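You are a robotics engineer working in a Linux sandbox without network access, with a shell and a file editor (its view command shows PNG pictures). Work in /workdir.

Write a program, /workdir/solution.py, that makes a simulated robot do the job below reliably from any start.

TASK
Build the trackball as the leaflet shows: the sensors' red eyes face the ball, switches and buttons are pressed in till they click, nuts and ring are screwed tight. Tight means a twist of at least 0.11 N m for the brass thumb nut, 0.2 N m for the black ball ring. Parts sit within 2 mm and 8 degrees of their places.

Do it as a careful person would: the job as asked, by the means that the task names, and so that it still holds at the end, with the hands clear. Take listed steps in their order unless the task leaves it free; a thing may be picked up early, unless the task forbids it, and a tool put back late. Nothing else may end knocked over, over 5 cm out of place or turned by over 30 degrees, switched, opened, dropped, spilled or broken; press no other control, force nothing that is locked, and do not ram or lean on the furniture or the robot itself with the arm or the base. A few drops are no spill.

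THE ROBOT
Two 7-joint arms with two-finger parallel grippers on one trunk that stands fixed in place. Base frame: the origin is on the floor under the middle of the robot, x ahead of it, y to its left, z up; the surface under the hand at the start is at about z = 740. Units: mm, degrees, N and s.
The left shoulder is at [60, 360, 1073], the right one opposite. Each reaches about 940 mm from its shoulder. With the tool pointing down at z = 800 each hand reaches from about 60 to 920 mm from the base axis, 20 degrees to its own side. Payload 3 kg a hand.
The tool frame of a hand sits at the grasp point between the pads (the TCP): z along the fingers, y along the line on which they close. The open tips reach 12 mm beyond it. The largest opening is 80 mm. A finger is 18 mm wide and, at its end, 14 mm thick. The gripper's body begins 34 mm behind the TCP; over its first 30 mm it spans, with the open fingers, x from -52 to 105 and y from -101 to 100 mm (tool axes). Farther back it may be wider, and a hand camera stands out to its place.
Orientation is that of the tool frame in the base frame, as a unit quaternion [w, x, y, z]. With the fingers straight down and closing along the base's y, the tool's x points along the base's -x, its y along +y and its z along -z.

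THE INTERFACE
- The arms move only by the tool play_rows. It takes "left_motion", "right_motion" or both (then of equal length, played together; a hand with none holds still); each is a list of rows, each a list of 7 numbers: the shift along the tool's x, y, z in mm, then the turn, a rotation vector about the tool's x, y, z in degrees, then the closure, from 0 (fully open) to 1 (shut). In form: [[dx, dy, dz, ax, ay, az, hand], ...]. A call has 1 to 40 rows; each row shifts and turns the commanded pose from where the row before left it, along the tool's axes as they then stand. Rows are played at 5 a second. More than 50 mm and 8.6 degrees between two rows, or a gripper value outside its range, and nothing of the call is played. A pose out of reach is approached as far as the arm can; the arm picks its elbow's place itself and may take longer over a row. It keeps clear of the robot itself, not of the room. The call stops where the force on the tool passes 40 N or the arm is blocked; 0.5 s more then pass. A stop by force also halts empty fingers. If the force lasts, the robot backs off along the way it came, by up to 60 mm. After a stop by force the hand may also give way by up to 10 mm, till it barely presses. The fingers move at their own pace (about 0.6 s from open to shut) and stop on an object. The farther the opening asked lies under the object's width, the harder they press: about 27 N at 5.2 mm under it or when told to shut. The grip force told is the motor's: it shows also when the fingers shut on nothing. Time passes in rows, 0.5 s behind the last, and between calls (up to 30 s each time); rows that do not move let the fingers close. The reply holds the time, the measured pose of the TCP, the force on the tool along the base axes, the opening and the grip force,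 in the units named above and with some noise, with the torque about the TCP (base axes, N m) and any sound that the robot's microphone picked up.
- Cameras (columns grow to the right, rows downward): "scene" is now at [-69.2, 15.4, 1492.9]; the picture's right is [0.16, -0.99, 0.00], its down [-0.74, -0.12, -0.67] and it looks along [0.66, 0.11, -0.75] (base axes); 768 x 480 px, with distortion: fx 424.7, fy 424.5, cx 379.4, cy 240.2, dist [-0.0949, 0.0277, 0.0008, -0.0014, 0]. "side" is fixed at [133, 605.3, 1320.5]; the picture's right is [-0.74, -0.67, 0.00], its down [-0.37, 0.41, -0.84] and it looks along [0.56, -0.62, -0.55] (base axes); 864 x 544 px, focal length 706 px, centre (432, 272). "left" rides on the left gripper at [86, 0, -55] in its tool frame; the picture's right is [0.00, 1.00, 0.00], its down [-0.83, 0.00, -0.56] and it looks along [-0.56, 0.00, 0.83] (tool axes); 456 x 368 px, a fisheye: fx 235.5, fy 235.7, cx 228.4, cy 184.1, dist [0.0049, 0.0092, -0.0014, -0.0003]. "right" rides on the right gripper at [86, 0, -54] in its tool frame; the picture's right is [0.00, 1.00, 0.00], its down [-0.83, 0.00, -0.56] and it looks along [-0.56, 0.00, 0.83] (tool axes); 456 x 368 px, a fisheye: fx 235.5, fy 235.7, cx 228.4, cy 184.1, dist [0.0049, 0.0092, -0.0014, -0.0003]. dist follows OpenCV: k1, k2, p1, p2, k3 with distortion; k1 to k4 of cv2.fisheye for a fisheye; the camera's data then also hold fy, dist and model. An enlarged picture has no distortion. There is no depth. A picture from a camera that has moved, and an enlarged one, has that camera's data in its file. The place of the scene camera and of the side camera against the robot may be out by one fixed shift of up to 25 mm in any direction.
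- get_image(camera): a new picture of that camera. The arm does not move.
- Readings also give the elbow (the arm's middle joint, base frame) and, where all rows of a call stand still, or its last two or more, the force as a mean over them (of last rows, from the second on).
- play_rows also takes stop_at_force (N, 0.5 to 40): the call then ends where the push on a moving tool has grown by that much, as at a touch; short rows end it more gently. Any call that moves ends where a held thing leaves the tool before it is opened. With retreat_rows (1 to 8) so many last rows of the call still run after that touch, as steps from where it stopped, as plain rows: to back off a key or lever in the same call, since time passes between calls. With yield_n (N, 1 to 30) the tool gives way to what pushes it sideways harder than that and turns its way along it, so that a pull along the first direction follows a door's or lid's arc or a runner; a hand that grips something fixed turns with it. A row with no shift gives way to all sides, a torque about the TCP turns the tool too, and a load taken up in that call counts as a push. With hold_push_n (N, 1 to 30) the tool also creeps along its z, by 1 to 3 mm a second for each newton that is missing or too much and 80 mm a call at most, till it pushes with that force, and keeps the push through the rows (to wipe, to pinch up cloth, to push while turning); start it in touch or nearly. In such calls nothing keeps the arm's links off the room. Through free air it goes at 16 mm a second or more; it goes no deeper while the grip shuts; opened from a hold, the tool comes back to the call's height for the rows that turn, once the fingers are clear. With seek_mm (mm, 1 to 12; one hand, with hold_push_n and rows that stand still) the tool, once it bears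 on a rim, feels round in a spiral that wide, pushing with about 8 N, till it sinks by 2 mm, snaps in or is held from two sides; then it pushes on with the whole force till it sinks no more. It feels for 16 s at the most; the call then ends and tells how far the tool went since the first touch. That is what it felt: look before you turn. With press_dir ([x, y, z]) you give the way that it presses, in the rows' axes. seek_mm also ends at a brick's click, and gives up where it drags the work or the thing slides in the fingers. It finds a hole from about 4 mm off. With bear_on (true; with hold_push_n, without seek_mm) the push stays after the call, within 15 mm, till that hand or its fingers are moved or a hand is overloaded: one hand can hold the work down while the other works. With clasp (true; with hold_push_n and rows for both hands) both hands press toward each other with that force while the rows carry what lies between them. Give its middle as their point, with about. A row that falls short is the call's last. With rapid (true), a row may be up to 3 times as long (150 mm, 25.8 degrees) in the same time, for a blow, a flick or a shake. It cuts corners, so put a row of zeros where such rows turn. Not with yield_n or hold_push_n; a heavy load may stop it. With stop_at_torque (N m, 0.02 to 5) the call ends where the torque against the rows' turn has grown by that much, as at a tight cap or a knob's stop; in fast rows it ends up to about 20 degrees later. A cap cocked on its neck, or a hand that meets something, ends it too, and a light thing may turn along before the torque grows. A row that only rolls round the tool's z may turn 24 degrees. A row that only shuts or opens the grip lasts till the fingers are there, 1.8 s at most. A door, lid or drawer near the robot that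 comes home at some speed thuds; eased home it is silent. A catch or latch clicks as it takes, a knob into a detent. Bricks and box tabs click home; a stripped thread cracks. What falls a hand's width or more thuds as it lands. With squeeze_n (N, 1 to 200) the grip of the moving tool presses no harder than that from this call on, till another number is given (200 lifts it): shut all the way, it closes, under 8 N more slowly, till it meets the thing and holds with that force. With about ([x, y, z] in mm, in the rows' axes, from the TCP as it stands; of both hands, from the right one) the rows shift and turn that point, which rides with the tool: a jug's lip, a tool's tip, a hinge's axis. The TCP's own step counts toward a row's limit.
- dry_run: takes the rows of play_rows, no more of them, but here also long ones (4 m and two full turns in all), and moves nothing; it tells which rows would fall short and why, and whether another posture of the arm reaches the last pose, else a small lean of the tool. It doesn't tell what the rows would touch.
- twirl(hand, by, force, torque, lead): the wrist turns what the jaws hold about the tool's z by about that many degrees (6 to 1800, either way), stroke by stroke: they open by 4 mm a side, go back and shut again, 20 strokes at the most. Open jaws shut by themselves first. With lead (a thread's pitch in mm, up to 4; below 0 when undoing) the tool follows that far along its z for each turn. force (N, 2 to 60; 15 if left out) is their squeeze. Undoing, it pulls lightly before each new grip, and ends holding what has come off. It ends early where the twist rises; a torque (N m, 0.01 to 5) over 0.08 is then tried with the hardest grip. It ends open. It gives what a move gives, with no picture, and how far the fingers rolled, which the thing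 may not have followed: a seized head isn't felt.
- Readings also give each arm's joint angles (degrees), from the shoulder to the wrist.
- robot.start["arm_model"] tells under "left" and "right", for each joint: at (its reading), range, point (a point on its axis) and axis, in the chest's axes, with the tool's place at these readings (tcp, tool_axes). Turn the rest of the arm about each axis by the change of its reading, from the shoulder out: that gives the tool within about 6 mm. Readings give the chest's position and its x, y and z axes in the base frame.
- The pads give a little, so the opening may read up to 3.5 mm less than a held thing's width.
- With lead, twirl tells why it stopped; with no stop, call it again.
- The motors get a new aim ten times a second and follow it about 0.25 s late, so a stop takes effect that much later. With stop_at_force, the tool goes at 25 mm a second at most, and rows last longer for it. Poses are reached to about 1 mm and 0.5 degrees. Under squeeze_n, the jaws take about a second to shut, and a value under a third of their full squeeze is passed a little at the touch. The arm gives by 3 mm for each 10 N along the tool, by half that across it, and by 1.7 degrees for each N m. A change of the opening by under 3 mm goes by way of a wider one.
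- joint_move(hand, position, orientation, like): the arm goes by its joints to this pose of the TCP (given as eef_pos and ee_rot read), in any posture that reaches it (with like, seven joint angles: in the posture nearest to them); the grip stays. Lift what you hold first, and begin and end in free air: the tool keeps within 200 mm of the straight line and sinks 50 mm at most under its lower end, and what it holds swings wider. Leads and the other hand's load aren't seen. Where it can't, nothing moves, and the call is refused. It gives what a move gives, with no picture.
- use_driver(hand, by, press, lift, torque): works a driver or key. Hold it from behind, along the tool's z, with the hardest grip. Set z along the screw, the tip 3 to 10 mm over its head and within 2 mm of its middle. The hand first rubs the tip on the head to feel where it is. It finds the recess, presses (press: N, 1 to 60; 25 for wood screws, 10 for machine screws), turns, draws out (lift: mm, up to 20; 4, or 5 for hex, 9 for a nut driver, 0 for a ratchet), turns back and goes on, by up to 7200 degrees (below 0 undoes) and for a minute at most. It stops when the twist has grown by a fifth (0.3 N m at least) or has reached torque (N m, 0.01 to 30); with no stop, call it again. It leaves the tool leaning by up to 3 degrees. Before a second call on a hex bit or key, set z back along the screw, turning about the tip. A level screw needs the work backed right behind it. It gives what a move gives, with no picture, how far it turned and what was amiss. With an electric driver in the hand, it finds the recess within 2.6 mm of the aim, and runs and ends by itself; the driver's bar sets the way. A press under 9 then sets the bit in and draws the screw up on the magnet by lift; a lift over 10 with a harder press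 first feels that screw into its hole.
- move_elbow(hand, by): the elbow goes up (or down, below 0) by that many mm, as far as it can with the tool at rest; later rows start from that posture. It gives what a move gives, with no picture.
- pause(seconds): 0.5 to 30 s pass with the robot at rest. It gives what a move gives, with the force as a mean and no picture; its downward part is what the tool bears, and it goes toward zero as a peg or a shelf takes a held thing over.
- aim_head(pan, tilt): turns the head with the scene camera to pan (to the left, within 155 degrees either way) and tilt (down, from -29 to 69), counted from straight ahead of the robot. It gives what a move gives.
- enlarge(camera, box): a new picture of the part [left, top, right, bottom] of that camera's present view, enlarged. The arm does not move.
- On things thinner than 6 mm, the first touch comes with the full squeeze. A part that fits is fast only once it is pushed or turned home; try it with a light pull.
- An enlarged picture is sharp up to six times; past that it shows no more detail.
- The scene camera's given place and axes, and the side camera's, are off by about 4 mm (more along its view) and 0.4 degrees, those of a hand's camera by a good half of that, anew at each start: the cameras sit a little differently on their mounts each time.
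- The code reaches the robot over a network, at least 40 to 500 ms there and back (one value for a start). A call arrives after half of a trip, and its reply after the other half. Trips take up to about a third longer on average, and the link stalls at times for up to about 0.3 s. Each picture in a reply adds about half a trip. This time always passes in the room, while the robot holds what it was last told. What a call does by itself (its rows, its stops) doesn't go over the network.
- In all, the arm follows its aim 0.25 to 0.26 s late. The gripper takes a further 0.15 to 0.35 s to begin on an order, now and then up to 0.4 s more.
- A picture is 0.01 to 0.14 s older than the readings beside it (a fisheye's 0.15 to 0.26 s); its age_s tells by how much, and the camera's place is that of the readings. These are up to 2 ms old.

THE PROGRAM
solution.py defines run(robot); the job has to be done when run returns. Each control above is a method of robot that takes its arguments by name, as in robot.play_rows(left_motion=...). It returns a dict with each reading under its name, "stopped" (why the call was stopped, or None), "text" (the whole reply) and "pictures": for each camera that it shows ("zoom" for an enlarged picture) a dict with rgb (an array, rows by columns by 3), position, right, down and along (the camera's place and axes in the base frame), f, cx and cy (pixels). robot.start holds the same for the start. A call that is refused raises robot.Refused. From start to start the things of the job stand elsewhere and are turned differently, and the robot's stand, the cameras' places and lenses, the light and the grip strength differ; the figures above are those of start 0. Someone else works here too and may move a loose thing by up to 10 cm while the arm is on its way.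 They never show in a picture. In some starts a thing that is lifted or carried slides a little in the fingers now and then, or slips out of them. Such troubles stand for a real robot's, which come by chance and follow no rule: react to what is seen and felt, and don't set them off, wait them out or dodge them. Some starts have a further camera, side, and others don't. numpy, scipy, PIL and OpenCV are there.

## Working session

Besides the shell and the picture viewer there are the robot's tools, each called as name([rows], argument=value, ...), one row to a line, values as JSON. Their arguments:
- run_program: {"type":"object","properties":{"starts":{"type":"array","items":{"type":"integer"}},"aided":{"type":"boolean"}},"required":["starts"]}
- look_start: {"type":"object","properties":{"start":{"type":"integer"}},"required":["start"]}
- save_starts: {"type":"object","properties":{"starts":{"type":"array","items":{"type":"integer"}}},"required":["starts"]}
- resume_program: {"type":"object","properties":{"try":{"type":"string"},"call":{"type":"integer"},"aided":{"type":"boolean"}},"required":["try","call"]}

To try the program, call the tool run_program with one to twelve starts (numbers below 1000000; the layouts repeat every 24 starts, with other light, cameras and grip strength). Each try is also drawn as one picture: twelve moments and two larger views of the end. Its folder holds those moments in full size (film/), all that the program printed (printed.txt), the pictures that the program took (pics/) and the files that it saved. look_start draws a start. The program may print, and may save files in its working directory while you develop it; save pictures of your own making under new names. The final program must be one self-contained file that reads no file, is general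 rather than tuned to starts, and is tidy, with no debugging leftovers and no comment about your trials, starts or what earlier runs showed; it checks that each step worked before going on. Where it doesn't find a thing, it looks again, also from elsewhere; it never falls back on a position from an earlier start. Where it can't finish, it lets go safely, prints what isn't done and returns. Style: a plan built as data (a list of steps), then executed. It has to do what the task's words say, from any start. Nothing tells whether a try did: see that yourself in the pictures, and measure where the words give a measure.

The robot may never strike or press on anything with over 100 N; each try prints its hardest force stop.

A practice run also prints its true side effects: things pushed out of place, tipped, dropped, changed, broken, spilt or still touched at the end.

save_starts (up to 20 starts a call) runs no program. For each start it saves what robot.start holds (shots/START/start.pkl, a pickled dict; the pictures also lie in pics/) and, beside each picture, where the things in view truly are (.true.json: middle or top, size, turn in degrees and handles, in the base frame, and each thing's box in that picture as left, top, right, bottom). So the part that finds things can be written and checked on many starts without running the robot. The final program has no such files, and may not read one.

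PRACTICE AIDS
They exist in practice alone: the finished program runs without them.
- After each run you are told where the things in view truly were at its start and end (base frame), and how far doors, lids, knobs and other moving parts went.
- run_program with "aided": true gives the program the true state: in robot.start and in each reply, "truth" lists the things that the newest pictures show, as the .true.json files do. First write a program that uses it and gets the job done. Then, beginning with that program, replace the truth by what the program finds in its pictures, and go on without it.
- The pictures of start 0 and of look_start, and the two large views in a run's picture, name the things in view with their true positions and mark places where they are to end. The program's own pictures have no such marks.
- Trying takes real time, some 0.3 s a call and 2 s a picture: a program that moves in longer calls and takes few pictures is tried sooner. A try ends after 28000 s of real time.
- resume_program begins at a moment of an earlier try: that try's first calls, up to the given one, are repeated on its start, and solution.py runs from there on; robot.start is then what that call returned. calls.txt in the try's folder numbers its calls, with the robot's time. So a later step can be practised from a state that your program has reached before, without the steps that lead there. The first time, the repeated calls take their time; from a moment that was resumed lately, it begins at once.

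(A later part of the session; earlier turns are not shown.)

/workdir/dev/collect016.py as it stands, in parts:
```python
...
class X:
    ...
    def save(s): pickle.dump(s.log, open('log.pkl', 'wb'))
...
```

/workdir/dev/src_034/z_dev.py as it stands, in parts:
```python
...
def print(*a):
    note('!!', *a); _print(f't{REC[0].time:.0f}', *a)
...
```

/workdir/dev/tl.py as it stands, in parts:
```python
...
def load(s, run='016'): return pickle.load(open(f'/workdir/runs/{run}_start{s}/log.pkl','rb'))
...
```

View /workdir/runs/034_start40/film.png

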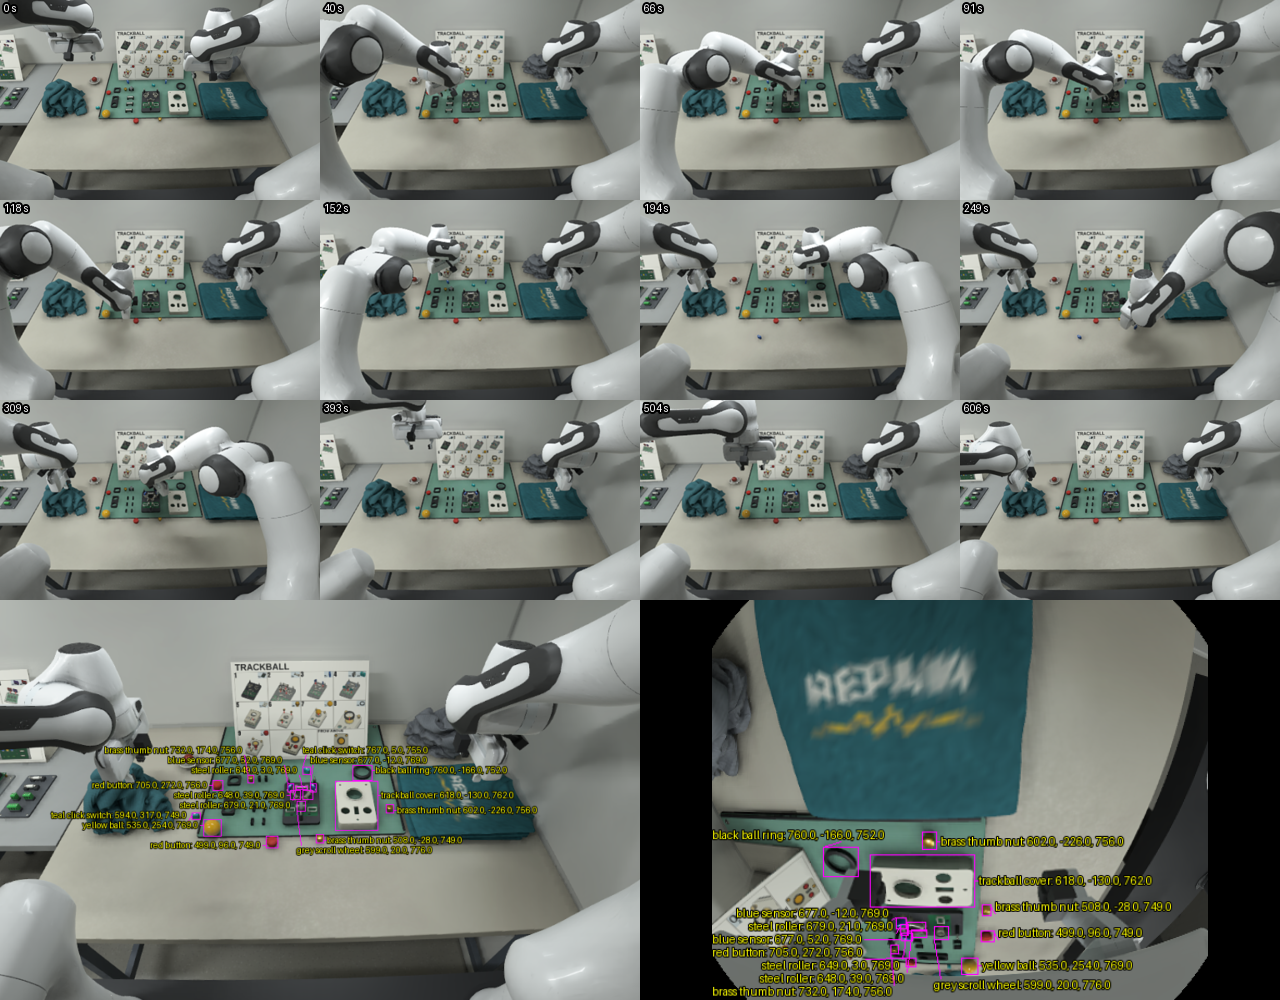

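```bash
cd /workdir; sed -n 1,218p runs/034_start40/calls.txt | grep -n "move_elbow\|joint" ; sed -n 195,232p runs/034_start40/calls.txt | tr '\n' ';'; python3 - <<'EOF'
import glob,json,numpy as np
np.set_printoptions(precision=2,suppress=True)
fs=sorted(glob.glob('/workdir/runs/034_start40/pics/*.json'))
print(len(fs))
for f in fs[-90:-60]:
    d=json.load(open(f)); print(f[-14:], {k:d[k] for k in d if k in('position','along','camera','of')})
EOF
for s in 36 37 38 39 41 42 43 44 45 46 47; do echo $s $(grep -c move_elbow runs/034_start$s/calls.txt); done; cat dev/src/f_planner.py
```

```text
115:115 178.6 s move_elbow
119:119 184.7 s move_elbow
196:196 325.0 s move_elbow
200:200 332.0 s move_elbow
204:204 337.8 s move_elbow
211:211 345.7 s move_elbow
213:213 348.9 s move_elbow
195 323.9 s play_rows;196 325.0 s move_elbow;197 325.1 s enlarge;198 329.8 s play_rows;199 330.9 s play_rows;200 332.0 s move_elbow;201 332.1 s enlarge;202 333.9 s dry_run;203 336.8 s play_rows;204 337.8 s move_elbow;205 337.9 s enlarge;206 339.2 s play_rows;207 341.6 s play_rows;208 342.8 s play_rows;209 344.4 s play_rows;210 344.5 s enlarge;211 345.7 s move_elbow;212 347.9 s play_rows;213 348.9 s move_elbow;214 349.0 s enlarge;215 349.3 s enlarge;216 350.4 s play_rows;217 352.6 s play_rows;218 352.7 s enlarge;219 352.9 s enlarge;220 356.8 s play_rows;221 362.6 s play_rows;222 363.8 s play_rows;223 365.3 s play_rows;224 365.4 s enlarge;225 367.0 s move_elbow;226 369.1 s play_rows;227 369.9 s play_rows;228 370.8 s move_elbow;229 374.1 s play_rows;230 375.9 s move_elbow;231 380.2 s play_rows;232 380.3 s enlarge;142
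/184_zoom.json {'position': [516.3, -46.9, 856.1], 'along': [-0.4021, -0.3884, -0.8292]}
/187_zoom.json {'position': [635.3, -23.0, 882.0], 'along': [0.2803, 0.4786, -0.8321]}
/188_zoom.json {'position': [635.3, -23.0, 882.0], 'along': [0.2802, 0.4786, -0.8321]}
/191_zoom.json {'position': [632.9, -21.9, 853.2], 'along': [0.2843, 0.4761, -0.8322]}
/192_zoom.json {'position': [632.9, -21.9, 853.2], 'along': [0.2844, 0.4761, -0.8322]}
/196_zoom.json {'position': [634.5, -20.1, 892.8], 'along': [0.2765, 0.4612, -0.8431]}
/199_zoom.json {'position': [431.7, 90.7, 888.7], 'along': [-0.1916, 0.5346, -0.8231]}
/201_zoom.json {'position': [319.4, 168.8, 889.9], 'along': [0.5593, 0.0074, -0.8289]}
/205_zoom.json {'position': [328.9, 212.0, 852.1], 'along': [0.4938, -0.2814, -0.8228]}
/212_zoom.json {'position': [329.0, 210.8, 855.0], 'along': [0.4944, -0.2743, -0.8248]}
/214_zoom.json {'position': [720.1, -85.7, 882.4], 'along': [-0.2828, 0.4846, -0.8278]}
/215_zoom.json {'position': [720.0, -85.6, 882.4], 'along': [-0.2828, 0.4846, -0.8278]}
/219_zoom.json {'position': [720.7, -87.3, 853.2], 'along': [-0.2866, 0.4821, -0.8279]}
/220_zoom.json {'position': [720.7, -87.3, 853.2], 'along': [-0.2865, 0.4822, -0.8279]}
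/224_zoom.json {'position': [719.5, -86.8, 888.4], 'along': [-0.2755, 0.4913, -0.8263]}
/229_zoom.json {'position': [701.3, 217.5, 902.0], 'along': [0.1941, -0.5246, -0.8289]}
/234_zoom.json {'position': [667.8, 84.5, 901.3], 'along': [0.4294, 0.3622, -0.8273]}
/238_zoom.json {'position': [646.6, 137.9, 868.1], 'along': [0.5573, 0.0001, -0.8303]}
/243_zoom.json {'position': [646.7, 136.4, 868.4], 'along': [0.564, 0.0078, -0.8257]}
/248_zoom.json {'position': [513.7, 21.0, 900.2], 'along': [0.5522, 0.0064, -0.8336]}
/249_zoom.json {'position': [513.7, 20.9, 900.2], 'along': [0.552, 0.0062, -0.8338]}
/252_zoom.json {'position': [516.1, 17.7, 872.2], 'along': [0.5517, 0.0108, -0.834]}
/253_zoom.json {'position': [516.1, 17.7, 872.2], 'along': [0.5517, 0.0108, -0.834]}
/258_zoom.json {'position': [515.7, 18.2, 900.0], 'along': [0.5459, 0.0084, -0.8378]}
/267_zoom.json {'position': [567.5, 228.5, 1172.8], 'along': [0.3743, 0.0047, -0.9273]}
/268_zoom.json {'position': [567.5, 228.5, 1172.8], 'along': [0.3743, 0.0047, -0.9273]}
/269_zoom.json {'position': [567.5, 228.5, 1172.8], 'along': [0.3743, 0.0047, -0.9273]}
/270_zoom.json {'position': [567.5, 228.5, 1172.8], 'along': [0.3743, 0.0047, -0.9273]}
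/271_zoom.json {'position': [569.1, -232.3, 1171.4], 'along': [0.3754, 0.0053, -0.9268]}
/272_zoom.json {'position': [569.1, -232.3, 1171.4], 'along': [0.3754, 0.0053, -0.9268]}
36 1
37 1
38 0
39 0
41 1
42 1
43 1
44 1
45 0
46 4
47 0


# ---------------------------------------------------------------- choosing grips and paths

BODY_POINTS = HAND_BODY.skin(8)


@lru_cache(maxsize=None)
def finger_points(opening, inner=None):
    return gripper(opening, inner).skin(2.5)


def raised(pose, level):
    return shift(z=max(level - pose[2, 3], 0)) @ pose


@dataclass
class Grasp:
    hand: Hand
    pose: np.ndarray
    width: float
    opening: float
    direct: bool    # whether the part can go straight to its seat in it
    cost: float


class Planner:
    def __init__(self, bench, hands):
        self.bench, self.hands = bench, hands
        self.failed = []    # tool poses at which taking or leaving a thing has not worked

    @contextmanager
    def trying(self, pose):
        """Notes a tool pose as one to avoid if what is done there fails."""
        self.failed.append(pose)
        yield
        self.failed.pop()

    def route(self, hand, goal):
        """Waypoints to a goal: up, across, and down. The way across clears any loose part, seen or not.

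        From its berth a hand comes in over the work before it leans far, so that the elbow does not swing out.
        """
        start = hand.aim
        if hand.parked() and tool_tilt(goal) > 20:
            start = shift(600, hand.sign * (hand.bias + 120), 950) @ DOWN
        level = start[2, 3]
        if self.bench.chassis is not None:
            points = [BODY_POINTS, *(finger_points(round(width)) for width in (hand.width, hand.opening))]
            if hand.load:
                points.append(moved(hand.hold, hand.load.kind.shape.skin(6)))
            across = np.array([start, *hand.path(start, goal, 12)])
            relief = Relief(self.bench.shapes(), np.maximum(self.bench.clutter, TABLE_HEIGHT + 48))
            level = max(across[:, 2, 3] - relief.room(across, np.vstack(points), 10)) + 10
        return [raised(start, level), raised(goal, level), goal]

    def viewpoint(self, hand, point, height, bearing, subject=None):
        """A free pose from which the camera sees a point, as nearly as may be from a bearing, or None."""
        relief, back = self.bench.relief(subject), unit(np.cross(point - hand.shoulder, Z))
        poses = np.array([shift(*point) @ turn(back, lean) @ spin @ shift(z=height) @ DOWN
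                          for lean in (-16, -8, 0, 8, 16, 24, 32, 40) for spin in spins(10)])
        sights = (poses @ hand.mount)[:, :3, 3] - point
        lines = point + np.linspace(0.12, 0.6, 12)[:, None, None] * sights
        cost = (angle(sights, (turn(Z, bearing) @ turn(Y, 32))[:3, 2]) + 1.2 * tool_tilt(poses)
                + 2 * (relief.under(lines) - lines[..., 2]).max(0).clip(0, 15))
        room = np.minimum(relief.room(poses, BODY_POINTS, 10), relief.room(poses, finger_points(60), 10))
        usable = hand.reaches(poses) & (room > 5)
        return poses[usable][cost[usable].argmin()] if usable.any() else None

    def seating(self, hand, step, hold, width):
        """The best tool pose for bringing a held part to its seat, or None."""
        chassis, relief = self.bench.level_chassis(), self.bench.relief(step)
        poses = np.array([step.kind.nearest(chassis @ step.seat, chassis @ spin @ DOWN @ hold) @ inv(hold)
                          for spin in spins(15)])
        poses[:, 2, 3] += step.short
        fingers = finger_points(round(width + step.slack), round(width))
        usable = (hand.reaches(poses) & hand.reaches(self.lookout(step, poses, hold)) & (tool_tilt(poses) < 20)
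                  & (relief.room(poses, BODY_POINTS, 5) > 3) & (relief.room(poses, fingers, 0) > -1.5))
        cost = sum(-relief.room(poses, fingers, margin).clip(max=1) for margin in (0, 2, 4))
        cost += 0.01 * abs(hand.winding(poses) - (hand.WINDING if step.thread else hand.winding(hand.aim)))
        return poses[usable][cost[usable].argmin()] if usable.any() else None

    @staticmethod
    def lookout(step, seating, hold):
        """The tool pose on the way to a seat from which the chassis is sighted past the bulk of the load."""
        return shift(z=step.entry + 34) @ seating @ shift(y=2.5 * hold[1, 3])

    def grasps(self, thing, step):
        """The ways to pick a thing up, the best first: to fit it at once, else to set it down better than it lies."""
        relief, found = self.bench.relief(thing), []
        for grip in thing.kind.grips:
            for flip in spins(180):
                straight = inv(grip.pose @ flip @ shift(z=-grip.depth))
                direct = [hand for hand in self.hands if step and thing.kind is step.kind and grip.fitting
                          and self.seating(hand, step, straight, grip.width) is not None]
                for lean in range(-grip.lean, grip.lean + 1, 6):
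                    found += self.leaning_grasps(thing, relief, grip, flip, lean, [] if lean else direct)
        return sorted(found, key=lambda grasp: grasp.cost)

    def leaning_grasps(self, thing, relief, grip, flip, lean, direct):
        """For each hand the best grasp with this grip and lean, if there is one."""
        kind, depth = thing.kind, 3 if lean else grip.depth
        grips = thing.pose @ np.array(spins(15) if kind.is_round else kind.same) @ grip.pose @ flip @ turn(Y, lean)
        grips = grips[(tool_tilt(grips) < 53) & (abs(grips[:, 2, 1]) < (0.3 if lean else 0.6))]
        if not len(grips):
            return
        poses = grips @ shift(z=-depth)
        body = relief.room(poses, BODY_POINTS, 4) - 3.5
        cost = (grip.cost + 0.3 * tool_tilt(poses) + self.distrust(poses)
                - 0.3 * (relief.room(poses, BODY_POINTS, 14) - 8).clip(-40, 0))
        options = []
        for slack, charge in ((16, 0), (10, 5), (6, 15)):
            opening = min(round(grip.width + slack), 80)
            fingers = finger_points(opening, round(grip.width) - 1)
            rise = -np.minimum(body, relief.room(poses, fingers, 1) - 0.9).clip(max=0)
            tight = sum(fine * (relief.room(poses, fingers, gap) + rise < 0) for gap, fine in ((2, 20), (4, 6), (6, 6)))
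            options += [(total, shift(z=up) @ pose, up, opening)
                        for total, pose, up in zip(cost + charge + tight + 2 * rise, poses, rise) if up < 10]
        for hand in self.hands:
            ranked = sorted(options, key=lambda option: option[0] + self.effort(hand, option[1]))
            for total, pose, up, opening in ranked:
                x, _, z = (0, 0, depth) - up * pose[2, :3]
                if hand.reaches(pose) and abs(x) < 7.2 and z < 9.6 and abs(x) + z < 15.5:
                    fits = hand in direct and up < 1.2
                    detour = 0 if fits else self.detour(thing, inv(pose) @ thing.pose, grip.width)
                    total += detour + self.effort(hand, pose) + 12 * max(abs(x) + z - 11.5, 0)
                    yield Grasp(hand, pose, grip.width, opening, fits, total)
                    break

    def pinches(self, thing):
        """Makeshift grasps of a thing that is hemmed in: from any side on which the tips get past its widest place."""
        relief, found = self.bench.relief(thing), []
        skin = thing.kind.shape.skin(1.5) @ thing.pose[:3, :3].T
        attitudes = [tilt @ spin @ DOWN for tilt in tilts(15, 30) for spin in spins(15)]
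        for attitude, along in product(attitudes, range(-20, 21, 4)):
            local = skin @ attitude[:3, :3]
            between = local[abs(local[:, 0] - along) < 9]
            if abs(attitude[2, 1]) > 0.27 or abs(along) > 0.6 * np.ptp(local[:, 0]) or not len(between):
                continue
            a, b = (between[side * between[:, 1] > max(side * between[:, 1]) - 0.3] for side in (1, -1))
            width, skew = a[:, 1].max() - b[:, 1].min(), angle(a.mean(0) - b.mean(0), Y)
            wedge = np.ptp(local[abs(local[:, 0] - along) < 12, 1]) - width    # what squeezes it out of the pads
            if not 7 < width < 70 or skew > 32:
                continue
            for slack, bite in ((9, 7.5), (9, 3.5), (4, 6.5), (4, 3.5)):
                depth, opening = max(a[:, 2].min(), b[:, 2].min()) + bite - 11.6, round(width + slack)
                pose = shift(*thing.place) @ attitude @ shift(along, a[:, 1].max() - width / 2, depth)
                if (relief.room(pose, finger_points(opening, round(width) - 3), 1) > 0.5
                        and relief.room(pose, BODY_POINTS, 3) > 2):
                    cost = (0.3 * tool_tilt(pose) + abs(along) + skew + 12 * wedge - 3 * bite - 2 * slack
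                            + self.distrust(pose) + self.detour(thing, inv(pose) @ thing.pose, width))
                    found += [Grasp(hand, pose, width, opening, False, cost + self.effort(hand, pose))
                              for hand in self.hands if hand.reaches(pose)]
                    break
        return sorted(found, key=lambda grasp: grasp.cost)

    def distrust(self, poses):
        """What it costs that grasps much like these have failed."""
        alike = ((norm(poses[..., :3, 3] - other[:3, 3], axis=-1) < 8) & (abs(poses[..., :3, 1] @ other[:3, 1]) > 0.98)
                 & (poses[..., :3, 2] @ other[:3, 2] > 0.96) for other in self.failed)
        return 100 * sum(alike) ** 2

    @staticmethod
    def effort(hand, pose):
        return 0.02 * abs(hand.winding(pose) - hand.winding(hand.aim)) + 0.01 * norm((pose - hand.aim)[:3, 3])

    def detour(self, thing, hold, width):
        """What it costs to set a thing down on the way, by how far from upright it is left."""
        rest = self.rest(thing.kind, hold, width)
        if rest is None:
            return 1000
        tilt = thing.kind.tilt(rest @ hold)
        return 100 + 0.3 * tool_tilt(rest) + (3 * tilt if tilt < 20 else 50 + 1.5 * tilt)

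    @staticmethod
    def rest(kind, hold, width):
        """The tool pose that sets a held part down on the origin, as upright as the hand's bulk allows, or None."""
        fingers = gripper(width + 12).points
        for up in kind.rests:
            if kind.is_round and up is Y:
                up = unit(-hold[2, :3] * (1, 1, 0) + 1e-6 * Y)
            pointing = (DOWN @ hold)[:3, :3] @ up
            for left in (0, 4, 8, 12):
                pose = turn(unit(np.cross(pointing, Z)), max(angle(pointing, Z) - left, 0)) @ DOWN
                pose = shift(*-(pose @ hold)[:2, 3], -moved(pose @ hold, kind.shape.points)[:, 2].min()) @ pose
                if (tool_tilt(pose) < 53 and moved(pose, fingers)[:, 2].min() > 0.6
                        and moved(pose, HAND_BODY.points)[:, 2].min() > 3.5):
                    return pose
        return None

    def places(self, hand, step):
        """Tool poses that set the load down on a free, flat spot that both hands reach.

        First come those from which the next grasp does the most for the step.
        """
        kind, relief = hand.load.kind, self.bench.relief()
        rest = self.rest(kind, hand.hold, hand.width)
        if rest is None:
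            return []
        spots = moved(self.bench.board, grid((-150, -118, 0), (175, 250, 0), 25))
        spots[:, 2] = relief.under(spots)
        for other in self.hands:
            spots = spots[(norm((spots - other.shoulder)[:, :2], axis=1) < 775) & other.covers(spots, 25)]
        crowding = sum((relief.under(spots, int(kind.radius + gap)) - spots[:, 2]).clip(0, 25) for gap in (20, 45))
        charge = (crowding + 0.04 * norm(spots - hand.aim[:3, 3], axis=1)
                  + sum(100 * (norm(spots - other[:3, 3], axis=1) < 70) for other in self.failed))
        table, mat = ([i for i in np.argsort(charge) if abs(spots[i, 2] - TABLE_HEIGHT - height) < 1][:25]
                      for height in (0, MAT_THICKNESS))
        charge[table] += 0 if kind.colour else 90    # grey and white parts are hard to see on the bare table
        best = table + mat
        poses = np.array([shift(*spots[i]) @ spin @ rest for i in best for spin in spins(15)])
        cost = np.repeat(charge[best], 24) + [self.effort(hand, pose) for pose in poses]
        outward = np.sum((poses[:, :2, 3] - hand.shoulder[:2]) * poses[:, :2, 2], 1) / 25
        cost += outward.clip(0) - 0.3 * (relief.room(poses, BODY_POINTS, 14) - 3).clip(-40, 0)
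        footprint, ground = moved(poses @ hand.hold, kind.shape.points), np.repeat(spots[best, 2], 24)[:, None]
        flat = (relief.under(footprint, 6) < ground + 0.5).all(1) & (relief.under(footprint) > ground - 0.5).all(1)
        usable = (flat & hand.reaches(poses) & (relief.room(poses, BODY_POINTS, 6) > 3)
                  & (relief.room(poses, finger_points(round(hand.width + 12)), 4) > 0))
        poses = list(poses[usable][np.argsort(cost[usable])])

        def prospect(pose):
            grasps = self.grasps(Thing(kind, pose @ hand.hold, measured=True), step)
            return grasps[0].cost // 25 if grasps else np.inf

        return sorted(poses[::len(poses) // 20 + 1], key=prospect) if poses and prospect(poses[0]) else poses
```

```bash
cd /workdir; python3 - <<'EOF'
from PIL import Image
ims=[Image.open(f'/workdir/runs/034_start40/film/{n}.png') for n in ('08_309s','09_393s','10_504s','11_606s')]
print(ims[0].size)
w,h=ims[0].size
m=Image.new('RGB',(2*w,2*h))
for i,im in enumerate(ims): m.paste(im,((i%2)*w,(i//2)*h))
m.thumbnail((1400,1000)); m.save('/tmp/m.png')
EOF
```

```text
(640, 400)
```

```bash
cd /workdir; python3 - <<'EOF'
import pickle,glob,numpy as np
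np.set_printoptions(precision=0,suppress=True,linewidth=200)
first=True
for f in sorted(glob.glob('runs/026_start*/log.pkl')+glob.glob('runs/030_start*/log.pkl')):
    L=pickle.load(open(f,'rb'))
    if isinstance(L,dict): L=L['log']
    elif isinstance(L,tuple): L=L[0]
    if first:
        print(L[0][2].keys()); 
        for j in L[0][2]['arm_model']['left']['joints'] if 'joints' in L[0][2]['arm_model']['left'] else [L[0][2]['arm_model']['left']]: print(j)
        first=False
    for side in ('left','right'):
        J=np.array([r[side+'_joint angles'] for n,k,r in L if isinstance(r,dict) and side+'_joint angles' in r])
        print(f[5:16],side[0],J.min(0),J.max(0), sum(n=='move_elbow' and k['hand']==side for n,k,r in L))
EOF
```

```text
dict_keys(['stopped', 'text', 'time', 'left_eef_pos', 'left_ee_rot', 'left_force', 'left_torque', 'left_width', 'left_grasp_force', 'left_joint angles', 'left_elbow', 'right_eef_pos', 'right_ee_rot', 'right_force', 'right_torque', 'right_width', 'right_grasp_force', 'right_joint angles', 'right_elbow', 'chest position', 'chest axes', 'head pan, tilt', 'pictures', 'arm_model'])
{'at': [6.31, 2.14, 4.7, 127.52, -0.23, 50.35, 11.17], 'range': [[-164.0, 164.0], [-99.0, 99.0], [-164.0, 164.0], [6.0, 174.0], [-164.0, 164.0], [-33.0, 179.0], [-209.0, 119.0]], 'point': [[60.0, 360.0, 0.0], [60.0, 360.0, 0.0], [71.7, 358.7, 315.8], [152.6, 343.0, 312.7], [494.5, 276.0, 131.2], [494.5, 276.0, 131.2], [580.8, 259.0, 24.2]], 'axis': [[0.0, 0.0, -1.0], [0.1098, 0.994, 0.0], [-0.0371, 0.0041, -0.9993], [0.1908, 0.9816, -0.0031], [-0.7555, 0.1488, 0.6381], [0.1933, 0.9811, 0.0], [0.0001, 0.0, 1.0]], 'slides': [False, False, False, False, False, False, False], 'tcp': [580.8, 259.0, -75.8], 'tool_axes': [[-1.0, -0.0005, 0.0001], [-0.0005, 1.0, 0.0],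 [-0.0001, 0.0, -1.0]]}
026_start12 l [-16.   1. -33.  50. -62.  12. -93.] [ 86.  70.  32. 146.  12.  84. 116.] 0
026_start12 r [ -27.   -4.  -21.   51.  -40.   14. -181.] [ 47.  75.  41. 143.  37.  84.  99.] 0
026_start13 l [ -25.  -23.  -46.   58.  -50.   11. -175.] [ 72.  68.  49. 150.  43.  84. 103.] 2
026_start13 r [   3.    1.  -26.   60.  -54.   -6. -156.] [ 76.  64.  28. 135.  52.  84.  94.] 0
026_start14 l [ -12.  -20.  -22.   50.  -46.   12. -173.] [ 54.  73.  44. 146.  25.  84. 107.] 0
026_start14 r [ -27.    1.  -17.   54.  -41.   15. -184.] [ 41.  76.  36. 140.  17.  84. 102.] 0
026_start15 l [ -58.   -7.  -29.   58.  -49.    2. -183.] [ 58.  68.  54. 146.  68.  85. 103.] 1
026_start15 r [ -22.   -8.  -18.   57.  -41.   26. -183.] [ 49.  66.  40. 136.  18.  84.  99.] 0
026_start16 l [ -12.   -9.  -22.   58.  -59.   17. -174.] [ 60.  68.  48. 143.  20.  84. 102.] 0
026_start16 r [ -22.  -12.  -38.   60.  -38.   14. -182.] [ 78.  67.  38. 143.  28.  84.  98.] 0
026_start17 l [ -35.  -16.  -50.   54.  -72.    8. -167.] [ 93.  74.  65. 153.  44.  95. 102.] 2
026_start17 r [ -24.  -16.  -27.   60.  -39.    8. -182.] [ 56.  66.  38. 154.  26.  84.  97.] 0
026_start18 l [ -28.  -31.  -19.   67.  -53.   12. -170.] [ 33.  63.  52. 153.  21.  84. 105.] 0
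026_start18 r [ -11.  -15.  -21.   61.  -35.   36. -183.] [ 46.  67.  34. 134.  23.  85. 101.] 0
026_start19 l [ -16.   -8.   -6.   53.  -33.   13. -104.] [ 47.  69.  30. 144.   5.  84.  88.] 0
026_start19 r [ -25.   -8.  -29.   72.  -49.   25. -179.] [ 59.  60.  57. 135.  28.  84. 101.] 1
026_start20 l [ -12.   -3.  -52.   74.  -47.   10. -168.] [ 81.  59.  46. 153.  48.  84.  75.] 2
026_start20 r [ -26.   -9.  -33.   48.  -47.   17. -186.] [ 70.  72.  51. 136.  32.  90. 102.] 1
026_start21 l [ -19.   -9.  -49.   54.  -77.    9. -105.] [ 93.  79.  49. 142.  44.  84. 116.] 2
026_start21 r [ -27.   -6.  -22.   54.  -38.   18. -184.] [ 51.  69.  37. 136.  27.  84. 101.] 0
026_start22 l [ -38.   -4.  -59.   53.  -47.   16. -181.] [107.  68.  49. 143.  34.  84. 119.] 3
026_start22 r [ -23.  -12.  -28.   86.  -38.   15. -180.] [ 56.  53.  38. 142.  32.  84.  96.] 0
026_start23 l [ -26.  -21.  -33.   55.  -39.   -7. -182.] [ 70.  70.  39. 148.  13.  92. 100.] 0
026_start23 r [ -25.    1.  -25.   54.  -43.   29. -180.] [ 46.  70.  45. 136.  24.  84.  99.] 0
030_start10 l [ -23.  -13.  -28.   54.  -47.   -5. -172.] [ 57.  70.  43. 149.  19.  84. 100.] 0
030_start10 r [ -23.   -1.  -18.   63.  -42.   26. -182.] [ 56.  67.  43. 139.  20.  84. 101.] 0
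030_start10 l [ -53.    1.  -57.   65.  -46.   -9. -180.] [114.  64.  67. 152.  86.  90. 118.] 7
030_start10 r [ -32.    1.  -68.   52.  -38.   -6. -178.] [113.  70.  45. 158.  52.  85. 118.] 7
030_start10 l [ -11.   -0.  -41.   51.  -38.   19. -182.] [ 84.  69.  37. 139.  30.  84. 100.] 0
030_start10 r [ -28.   -5.  -41.   58.  -52.   14. -188.] [ 64.  68.  53. 140.  41.  84.  98.] 2
030_start10 l [ -52.  -15.  -12.   50.  -52.    5. -170.] [ 52.  72.  52. 157.  26.  85. 105.] 2
030_start10 r [  -7.    2.  -17.   57.  -81.   35. -183.] [ 52.  68.  51. 134.  21.  84. 100.] 1
030_start10 l [ -11.    1.  -34.   64.  -30.  -17. -108.] [ 67.  61.  49. 149.  35.  85.  93.] 0
030_start10 r [ -34.   -9.  -53.   64.  -50.   -2. -177.] [ 86.  72.  52. 161.  39.  85. 106.] 2
030_start10 l [ -41.  -36.  -42.   50.  -47.  -11. -181.] [ 64.  76.  48. 160.  39.  86. 111.] 0
030_start10 r [ -12.    2.  -21.   52.  -92.   28. -164.] [ 50.  72.  38. 135.  10.  95. 102.] 0
030_start86 l [ -13.  -16.  -21.   52.  -46.   12. -172.] [ 59.  69.  44. 145.  20.  84. 100.] 0
030_start86 r [ -28.   -9.  -17.   54.  -48.   15. -184.] [ 42.  77.  48. 139.  17.  84. 105.] 0
030_start89 l [ -23.   -2.  -41.   56.  -60.    8. -180.] [ 82.  70.  58. 154.  38.  91. 101.] 1
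030_start89 r [ -21.  -20.  -29.   68.  -52.   10. -179.] [ 54.  62.  54. 153.  31.  85.  94.] 1
030_start96 l [ -15.   -4.  -23.   57.  -75.   11. -174.] [ 54.  67.  51. 148.  21.  85. 102.] 1
030_start96 r [ -39.   -2.  -18.   74.  -38.   25. -177.] [ 55.  58.  38. 136.  20.  85.  98.] 0
030_start97 l [ -34.   -2.  -27.   56.  -52.   11. -174.] [ 61.  67.  53. 150.  33.  85. 102.] 1
030_start97 r [ -22.    0.  -16.   78.  -40.   11. -177.] [ 52.  59.  38. 136.  19.  84. 100.] 0
030_start98 l [ -17.   -2.  -23.   56.  -35.    9. -102.] [ 45.  68.  32. 149.  22.  84.  88.] 0
030_start98 r [ -25.  -14.  -51.   64.  -52.   -4. -181.] [109.  65.  40. 143.  28.  84. 119.] 4
030_start99 l [  -6.    0.  -40.   57.  -40.   -1. -118.] [ 88.  66.  33. 140.  21.  86.  99.] 0
030_start99 r [ -28.   -8.  -48.   52.  -64.   14. -183.] [ 95.  71.  55. 142.  49.  85. 103.] 2
```

```bash
cd /workdir; cp solution.py dev/prog_034.py; cat dev/prog_034.py > solution.py; cat >> solution.py <<'EOF'


def run(robot):
    np.set_printoptions(precision=0, suppress=True, linewidth=200)
    def show(tag, r):
        for s in ("left", "right"):
            print(tag, s[0], np.array(r[s + "_eef_pos"]), "J", np.array(r[s + "_joint angles"]), "elbow", np.array(r[s + "_elbow"]))
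        print("   ", [x for x in r["text"].split("\n") if not x.startswith(("left_", "right_", "chest", "head", "time"))])
    r = robot.pause(seconds=0.5); show("now", r)
    r = robot.play_rows(left_motion=[[0, 0, -30, 0, 0, 0, 0.5]] * 3); show("up", r)
    r = robot.move_elbow(hand="left", by=150); show("elbow+", r)
    try:
        r = robot.joint_move(hand="left", position=r["left_eef_pos"], orientation=r["left_ee_rot"], like=[0, 10, 0, 110, 0, 60, 0]); show("joint", r)
    except robot.Refused as e:
        print("refused", e)
EOF
```

```text
(no output)
```

resume_program(try="034_start40", call=219)

```text
start 40: the program ran to its end; ended at 361 s after 4 calls; force stops 0; side effects: none; picture: runs/035_start40/film.png
truly, at the start (base frame, mm): steel roller middle [568.0, 138.0, 759.0], turned -90.0 degrees; steel roller middle [616.0, 138.0, 759.0], turned -90.0 degrees; steel roller middle [664.0, 138.0, 759.0], turned -90.0 degrees; blue sensor middle [799.0, 166.0, 757.0], turned 33.0 degrees; blue sensor middle [795.0, -74.0, 757.0], turned 170.0 degrees; grey scroll wheel middle [732.0, 138.0, 763.0], turned -90.0 degrees; trackball cover middle [618.0, -130.0, 762.0], turned -90.0 degrees; yellow ball middle [535.0, 254.0, 769.0], turned -82.0 degrees; teal click switch middle [594.0, 317.0, 749.0], turned -88.0 degrees; teal click switch middle [767.0, 5.0, 755.0], turned 55.0 degrees; brass thumb nut middle [732.0, 174.0, 756.0], turned 10.0 degrees; brass thumb nut middle [602.0, -226.0, 756.0], turned 178.0 degrees; brass thumb nut middle [508.0, -28.0, 749.0], turned 155.0 degrees; black ball ring middle [760.0, -166.0, 752.0], turned -90.0 degrees; red button middle [705.0, 272.0, 756.0], turned -179.0 degrees;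 red button middle [499.0, 96.0, 749.0], turned 97.0 degrees
truly, at the end (base frame, mm): steel roller middle [649.0, 3.0, 769.0], turned 150.0 degrees; steel roller middle [649.0, 39.0, 769.0], turned -150.0 degrees; steel roller middle [679.0, 21.0, 769.0], turned -90.0 degrees; blue sensor middle [677.0, -12.0, 769.0], turned -150.0 degrees; blue sensor middle [677.0, 52.0, 769.0], turned -30.0 degrees; grey scroll wheel middle [599.0, 20.0, 776.0], turned -90.0 degrees; trackball cover middle [618.0, -130.0, 762.0], turned -90.0 degrees; yellow ball middle [535.0, 254.0, 769.0], turned -82.0 degrees; teal click switch middle [594.0, 317.0, 749.0], turned -88.0 degrees; teal click switch middle [767.0, 5.0, 755.0], turned 55.0 degrees; brass thumb nut middle [732.0, 174.0, 756.0], turned 10.0 degrees; brass thumb nut middle [602.0, -226.0, 756.0], turned 178.0 degrees; brass thumb nut middle [508.0, -28.0, 749.0], turned 155.0 degrees; black ball ring middle [760.0, -166.0, 752.0], turned -90.0 degrees; red button middle [705.0, 272.0, 756.0], turned -179.0 degrees; red button middle [499.0, 96.0, 749.0], turned 97.0 degrees
now l [601.  19. 817.] J [ 161.  -60. -120.  101.  -62.   59.   67.] elbow [ 363.  388. 1193.]
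now r [ 560. -380.  960.] J [  6.   1.  -9. 135.   0.  44. -92.] elbow [ 148. -363. 1389.]
    []
up l [601.  20. 908.] J [ 157.  -54. -112.  102.  -55.   66.   64.] elbow [ 341.  400. 1232.]
up r [ 560. -379.  960.] J [  6.   1.  -9. 135.   0.  44. -92.] elbow [ 148. -363. 1389.]
    ["left joints allow a turn about the tool's z of: [280.0, -60.0]"]
elbow+ l [601.  20. 909.] J [ 164.  -43. -123.  104.  -42.   58.   58.] elbow [ 319.  365. 1272.]
elbow+ r [ 560. -380.  960.] J [  6.   1.  -9. 135.   0.  44. -92.] elbow [ 148. -363. 1389.]
    ['left hand out of reach, approached as far as the arm can: row 1']
joint l [600.  20. 909.] J [ 32.  27.   1. 106.  -0.  48.  33.] elbow [ 244.  248. 1316.]
joint r [ 560. -379.  960.] J [  6.   1.  -9. 135.   0.  44. -92.] elbow [ 148. -363. 1389.]
    []
```

```bash
cd /workdir; cp dev/prog_034.py solution.py; cat dev/pop_test.py | head -30; python3 - <<'EOF'
import pickle,glob,numpy as np
np.set_printoptions(precision=0,suppress=True,linewidth=200)
for f in sorted(glob.glob('runs/026_start*/log.pkl')+glob.glob('runs/030_start*/log.pkl')):
    L=pickle.load(open(f,'rb'))
    if isinstance(L,dict): L=L['log']
    elif isinstance(L,tuple): L=L[0]
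    last={}
    for i,(n,k,r) in enumerate(L):
        if not isinstance(r,dict) or 'left_joint angles' not in r: continue
        if n=='move_elbow':
            s=k['hand']; print(f[5:17],i,s[0],np.array(r[s+'_eef_pos']),np.array(last[s+'_joint angles']),'->',np.array(r[s+'_joint angles']))
        last=r
EOF
```

```text
import numpy as np, re
from scipy.spatial.transform import Rotation
PRESS = False
def run(robot):
    st = {'r': robot.start, 'c': 1 - robot.start['left_width'] / 80}
    z0, w0 = robot.start['left_eef_pos'][2], robot.start['left_width']
    def mv(tag, dz, n, c=None, **o):
        if c is not None: st['c'] = c
        w, *v = st['r']['left_ee_rot']; R = Rotation.from_quat([*v, w]).as_matrix()
        d = R.T @ np.array([0, 0, dz / n])
        r = st['r'] = robot.play_rows(left_motion=[[*map(float, d), 0, 0, 0, float(st['c'])]] * n, **o)
        print(tag, r['left_eef_pos'], 'F', r['left_force'], 'w', r['left_width'], re.findall('heard.*', r['text']), (r['stopped'] or '')[:50])
    to = lambda z: z - st['r']['left_eef_pos'][2]
    switch = w0 < 20
    grip = 778 if switch else 797.5
    if PRESS:
        mv('shut', 0, 1, 1); mv('down', to(grip + 20), 3)
        mv('press10', -20, 10, stop_at_force=10); mv('press22', -10, 5, stop_at_force=22); mv('up', to(z0), 3)
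    mv('open', 0, 1, 1 - (w0 + 2) / 80); mv('down', to(grip + 15), 3); mv('down', to(grip), 5, stop_at_force=6)
    mv('grip', 0, 1, 1, squeeze_n=15)
    mv('pull', 6, 12, stop_at_force=2.5); mv('still', 0, 3)
    mv('open', 0, 1, 1 - (w0 + 2) / 80); mv('up', 40, 4)
026_start13/ 77 l [650.  52. 818.] [ -11.   52.   44.   98.  -46.   50. -156.] -> [   9.   42.   21.  100.  -21.   42. -170.]
026_start13/ 217 l [657. 376. 834.] [ 43.  41. -46. 114.  43.  44.  31.] -> [  7.  29.  -8. 116.   7.  35.  54.]
026_start15/ 243 l [562. 319. 786.] [-53.  39.  49. 142.   8.   2. -84.] -> [ -26.   28.   30.  135.   65.   14. -127.]
026_start17/ 333 l [ 411. -152.  771.] [ -6.  74.  61. 102. -38.  49. -86.] -> [  45.   44.    4.  101.   42.   51. -134.]
026_start17/ 352 l [565. -30. 851.] [ 82.  46. -50. 105.  44.  51.  71.] -> [ 46.  32.  -8. 107.   6.  41.  94.]
026_start19/ 274 r [562. -78. 851.] [ -25.   42.   57.  118.  -49.   49. -162.] -> [   1.   27.   28.  120.  -22.   38. -179.]
026_start20/ 77 l [647.  54. 819.] [ -12.   52.   46.   98.  -47.   51. -155.] -> [   8.   42.   22.  100.  -22.   42. -168.]
026_start20/ 303 r [562.  72. 849.] [  -2.   51.   51.   98.  -47.   56. -157.] -> [  25.   38.   17.  100.  -15.   45. -174.]
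026_start20/ 621 l [714. 334. 801.] [ 48.  56. -48. 100.  33.  45.  32.] -> [ 27.  44. -24. 101.   1.  40.  52.]
026_start21/ 607 l [ 574. -153.  798.] [ 92.  66. -48. 100.  23.   9.  50.] -> [ 49.  47.  -3.  94. -76.  27. 113.]
026_start21/ 623 l [ 507. -154.  836.] [ 10.  54.  49.  93. -48.  56. -25.] -> [ 39.  41.  12.  96. -11.  44. -45.]
026_start22/ 130 l [524. 114. 791.] [ -18.   39.   44.  122.  -37.   44. -136.] -> [   3.   31.   23.  124.  -16.   38. -150.]
026_start22/ 238 l [454.  92. 770.] [104.  51. -54. 134.  16.  30. 101.] -> [ 94.  42. -47. 134.  -5.  29. 116.]
026_start22/ 242 l [454.  94. 800.] [106.  46. -57. 136.  12.  31. 102.] -> [ 96.  37. -50. 136. -11.  31. 119.]
030_start101 133 r [ 455. -127.  775.] [105.  51. -56. 138.  33.  27.  85.] -> [ 86.  35. -44. 140. -13.  23. 118.]
030_start101 137 r [ 456. -126.  806.] [101.  38. -57. 141.   7.  26. 101.] -> [ 91.  31. -50. 141. -14.  26. 117.]
030_start101 656 r [ 695. -178.  792.] [-31.  54.  44. 111. -21.  15. -53.] -> [ -9.  43.  25. 110.  34.  17. -93.]
030_start101 698 r [ 432. -161.  786.] [ 99.  38. -54. 156.   0.  -3.  85.] -> [ 98.  37. -57. 155. -14.  -3.  96.]
030_start101 706 r [ 432. -162.  790.] [ 99.  36. -58. 155. -12.  -1.  95.] -> [ 98.  36. -59. 154. -25.  -1. 104.]
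030_start101 742 r [375. -44. 786.] [111.  36. -54. 149. -12.   7. 100.] -> [105.  32. -52. 147. -34.   9. 116.]
030_start101 750 r [375. -45. 790.] [113.  36. -54. 150.  -8.   6.  96.] -> [106.  32. -53. 148. -31.   8. 114.]
030_start101 781 l [379.   9. 785.] [109.  39. -50. 149.  -6.  -6.  78.] -> [107.  38. -55. 146. -40.  -5. 106.]
030_start101 790 l [377.   7. 789.] [108.  38. -54. 148. -28.  -5.  96.] -> [106.  37. -55. 145. -46.  -4. 110.]
030_start101 793 l [412.  79. 788.] [-48.  62.  60. 141.  -8.  25.  73.] -> [ -1.  29.  24. 136.  62.  47.  26.]
030_start101 829 l [388.  45. 790.] [110.  37. -54. 150. -13.   1.  94.] -> [103.  33. -53. 147. -44.   4. 118.]
030_start101 859 l [386.  58. 787.] [ -22.   37.   57.  151.   32.   -2. -106.] -> [   7.   24.   34.  144.   80.   14. -142.]
030_start101 907 l [550.  87. 793.] [ 93.  56. -54. 119.   6.  37. 104.] -> [ 83.  47. -45. 118. -15.  38. 118.]
030_start101 911 l [550.  84. 824.] [ 96.  54. -57. 120.   5.  39. 103.] -> [ 85.  44. -47. 119. -16.  40. 117.]
030_start102 94 r [650. -63. 820.] [ -11.   50.   44.   99.  -44.   49. -157.] -> [  12.   40.   16.  101.  -17.   41. -173.]
030_start102 392 r [422.   5. 785.] [ -4.  37.  44. 129. -52.  32. -84.] -> [ 17.  29.  24. 132. -30.  24. -98.]
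030_start103 63 l [679. 125. 822.] [-29.  53.  48. 107. -14.  30. -74.] -> [  -6.   41.   25.  106.   26.   32. -100.]
030_start103 321 l [676.  84. 862.] [-17.  51.  50.  95. -45.  56. -30.] -> [ 16.  37.   9.  98.  -7.  46. -51.]
030_start103 847 r [408. 172. 770.] [  10.   63.   48.   93.  -19.   55. -107.] -> [  38.   49.   14.   93.   21.   55. -130.]
030_start104 460 r [565. -49. 804.] [-15.  46.  47. 114. -50.  43. -87.] -> [  25.   32.    6.  117.   -7.   31. -114.]
030_start104 1141 r [662. -76. 838.] [ -18.   54.   52.   97.  -49.   56. -144.] -> [  16.   38.   10.  100.   -8.   43. -166.]
030_start89/ 474 l [ 411. -153.  770.] [ -1.  67.  55. 102. -25.  45. -94.] -> [  33.   46.   17.  102.   30.   46. -128.]
030_start89/ 838 r [657. -29. 839.] [ -14.   58.   54.   92.  -52.   59. -124.] -> [  14.   42.   17.   95.  -14.   46. -143.]
030_start96/ 106 l [649.   2. 819.] [  -9.   59.   51.   91.  -53.   56. -151.] -> [  21.   44.   12.   94.  -13.   43. -171.]
030_start97/ 170 l [461. 103. 787.] [ -26.   39.   48.  133.   -3.   33. -114.] -> [   9.   27.   17.  131.   33.   39. -139.]
030_start98/ 343 r [401. 100. 768.] [106.  54. -46. 112.   8.  41. 108.] -> [ 96.  47. -36. 112.  -9.  41. 119.]
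030_start98/ 347 r [402. 103. 800.] [109.  52. -50. 113.   9.  43. 106.] -> [ 99.  44. -40. 113.  -7.  44. 116.]
030_start98/ 415 r [485.  -7. 790.] [100.  49. -47. 135.  22.  -1.  56.] -> [ 90.  42. -49. 131. -50.   2. 115.]
030_start98/ 424 r [485.  -9. 792.] [ 96.  45. -51. 135. -27.  -1.  96.] -> [ 90.  41. -49. 131. -52.   3. 115.]
030_start99/ 78 r [648. -62. 819.] [ -12.   50.   44.   99.  -46.   49. -156.] -> [  11.   40.   17.  101.  -17.   40. -172.]
030_start99/ 543 r [437. -60. 768.] [ -22.   44.   48.  134.  -10.   27. -105.] -> [  13.   30.   19.  132.   36.   33. -138.]
```

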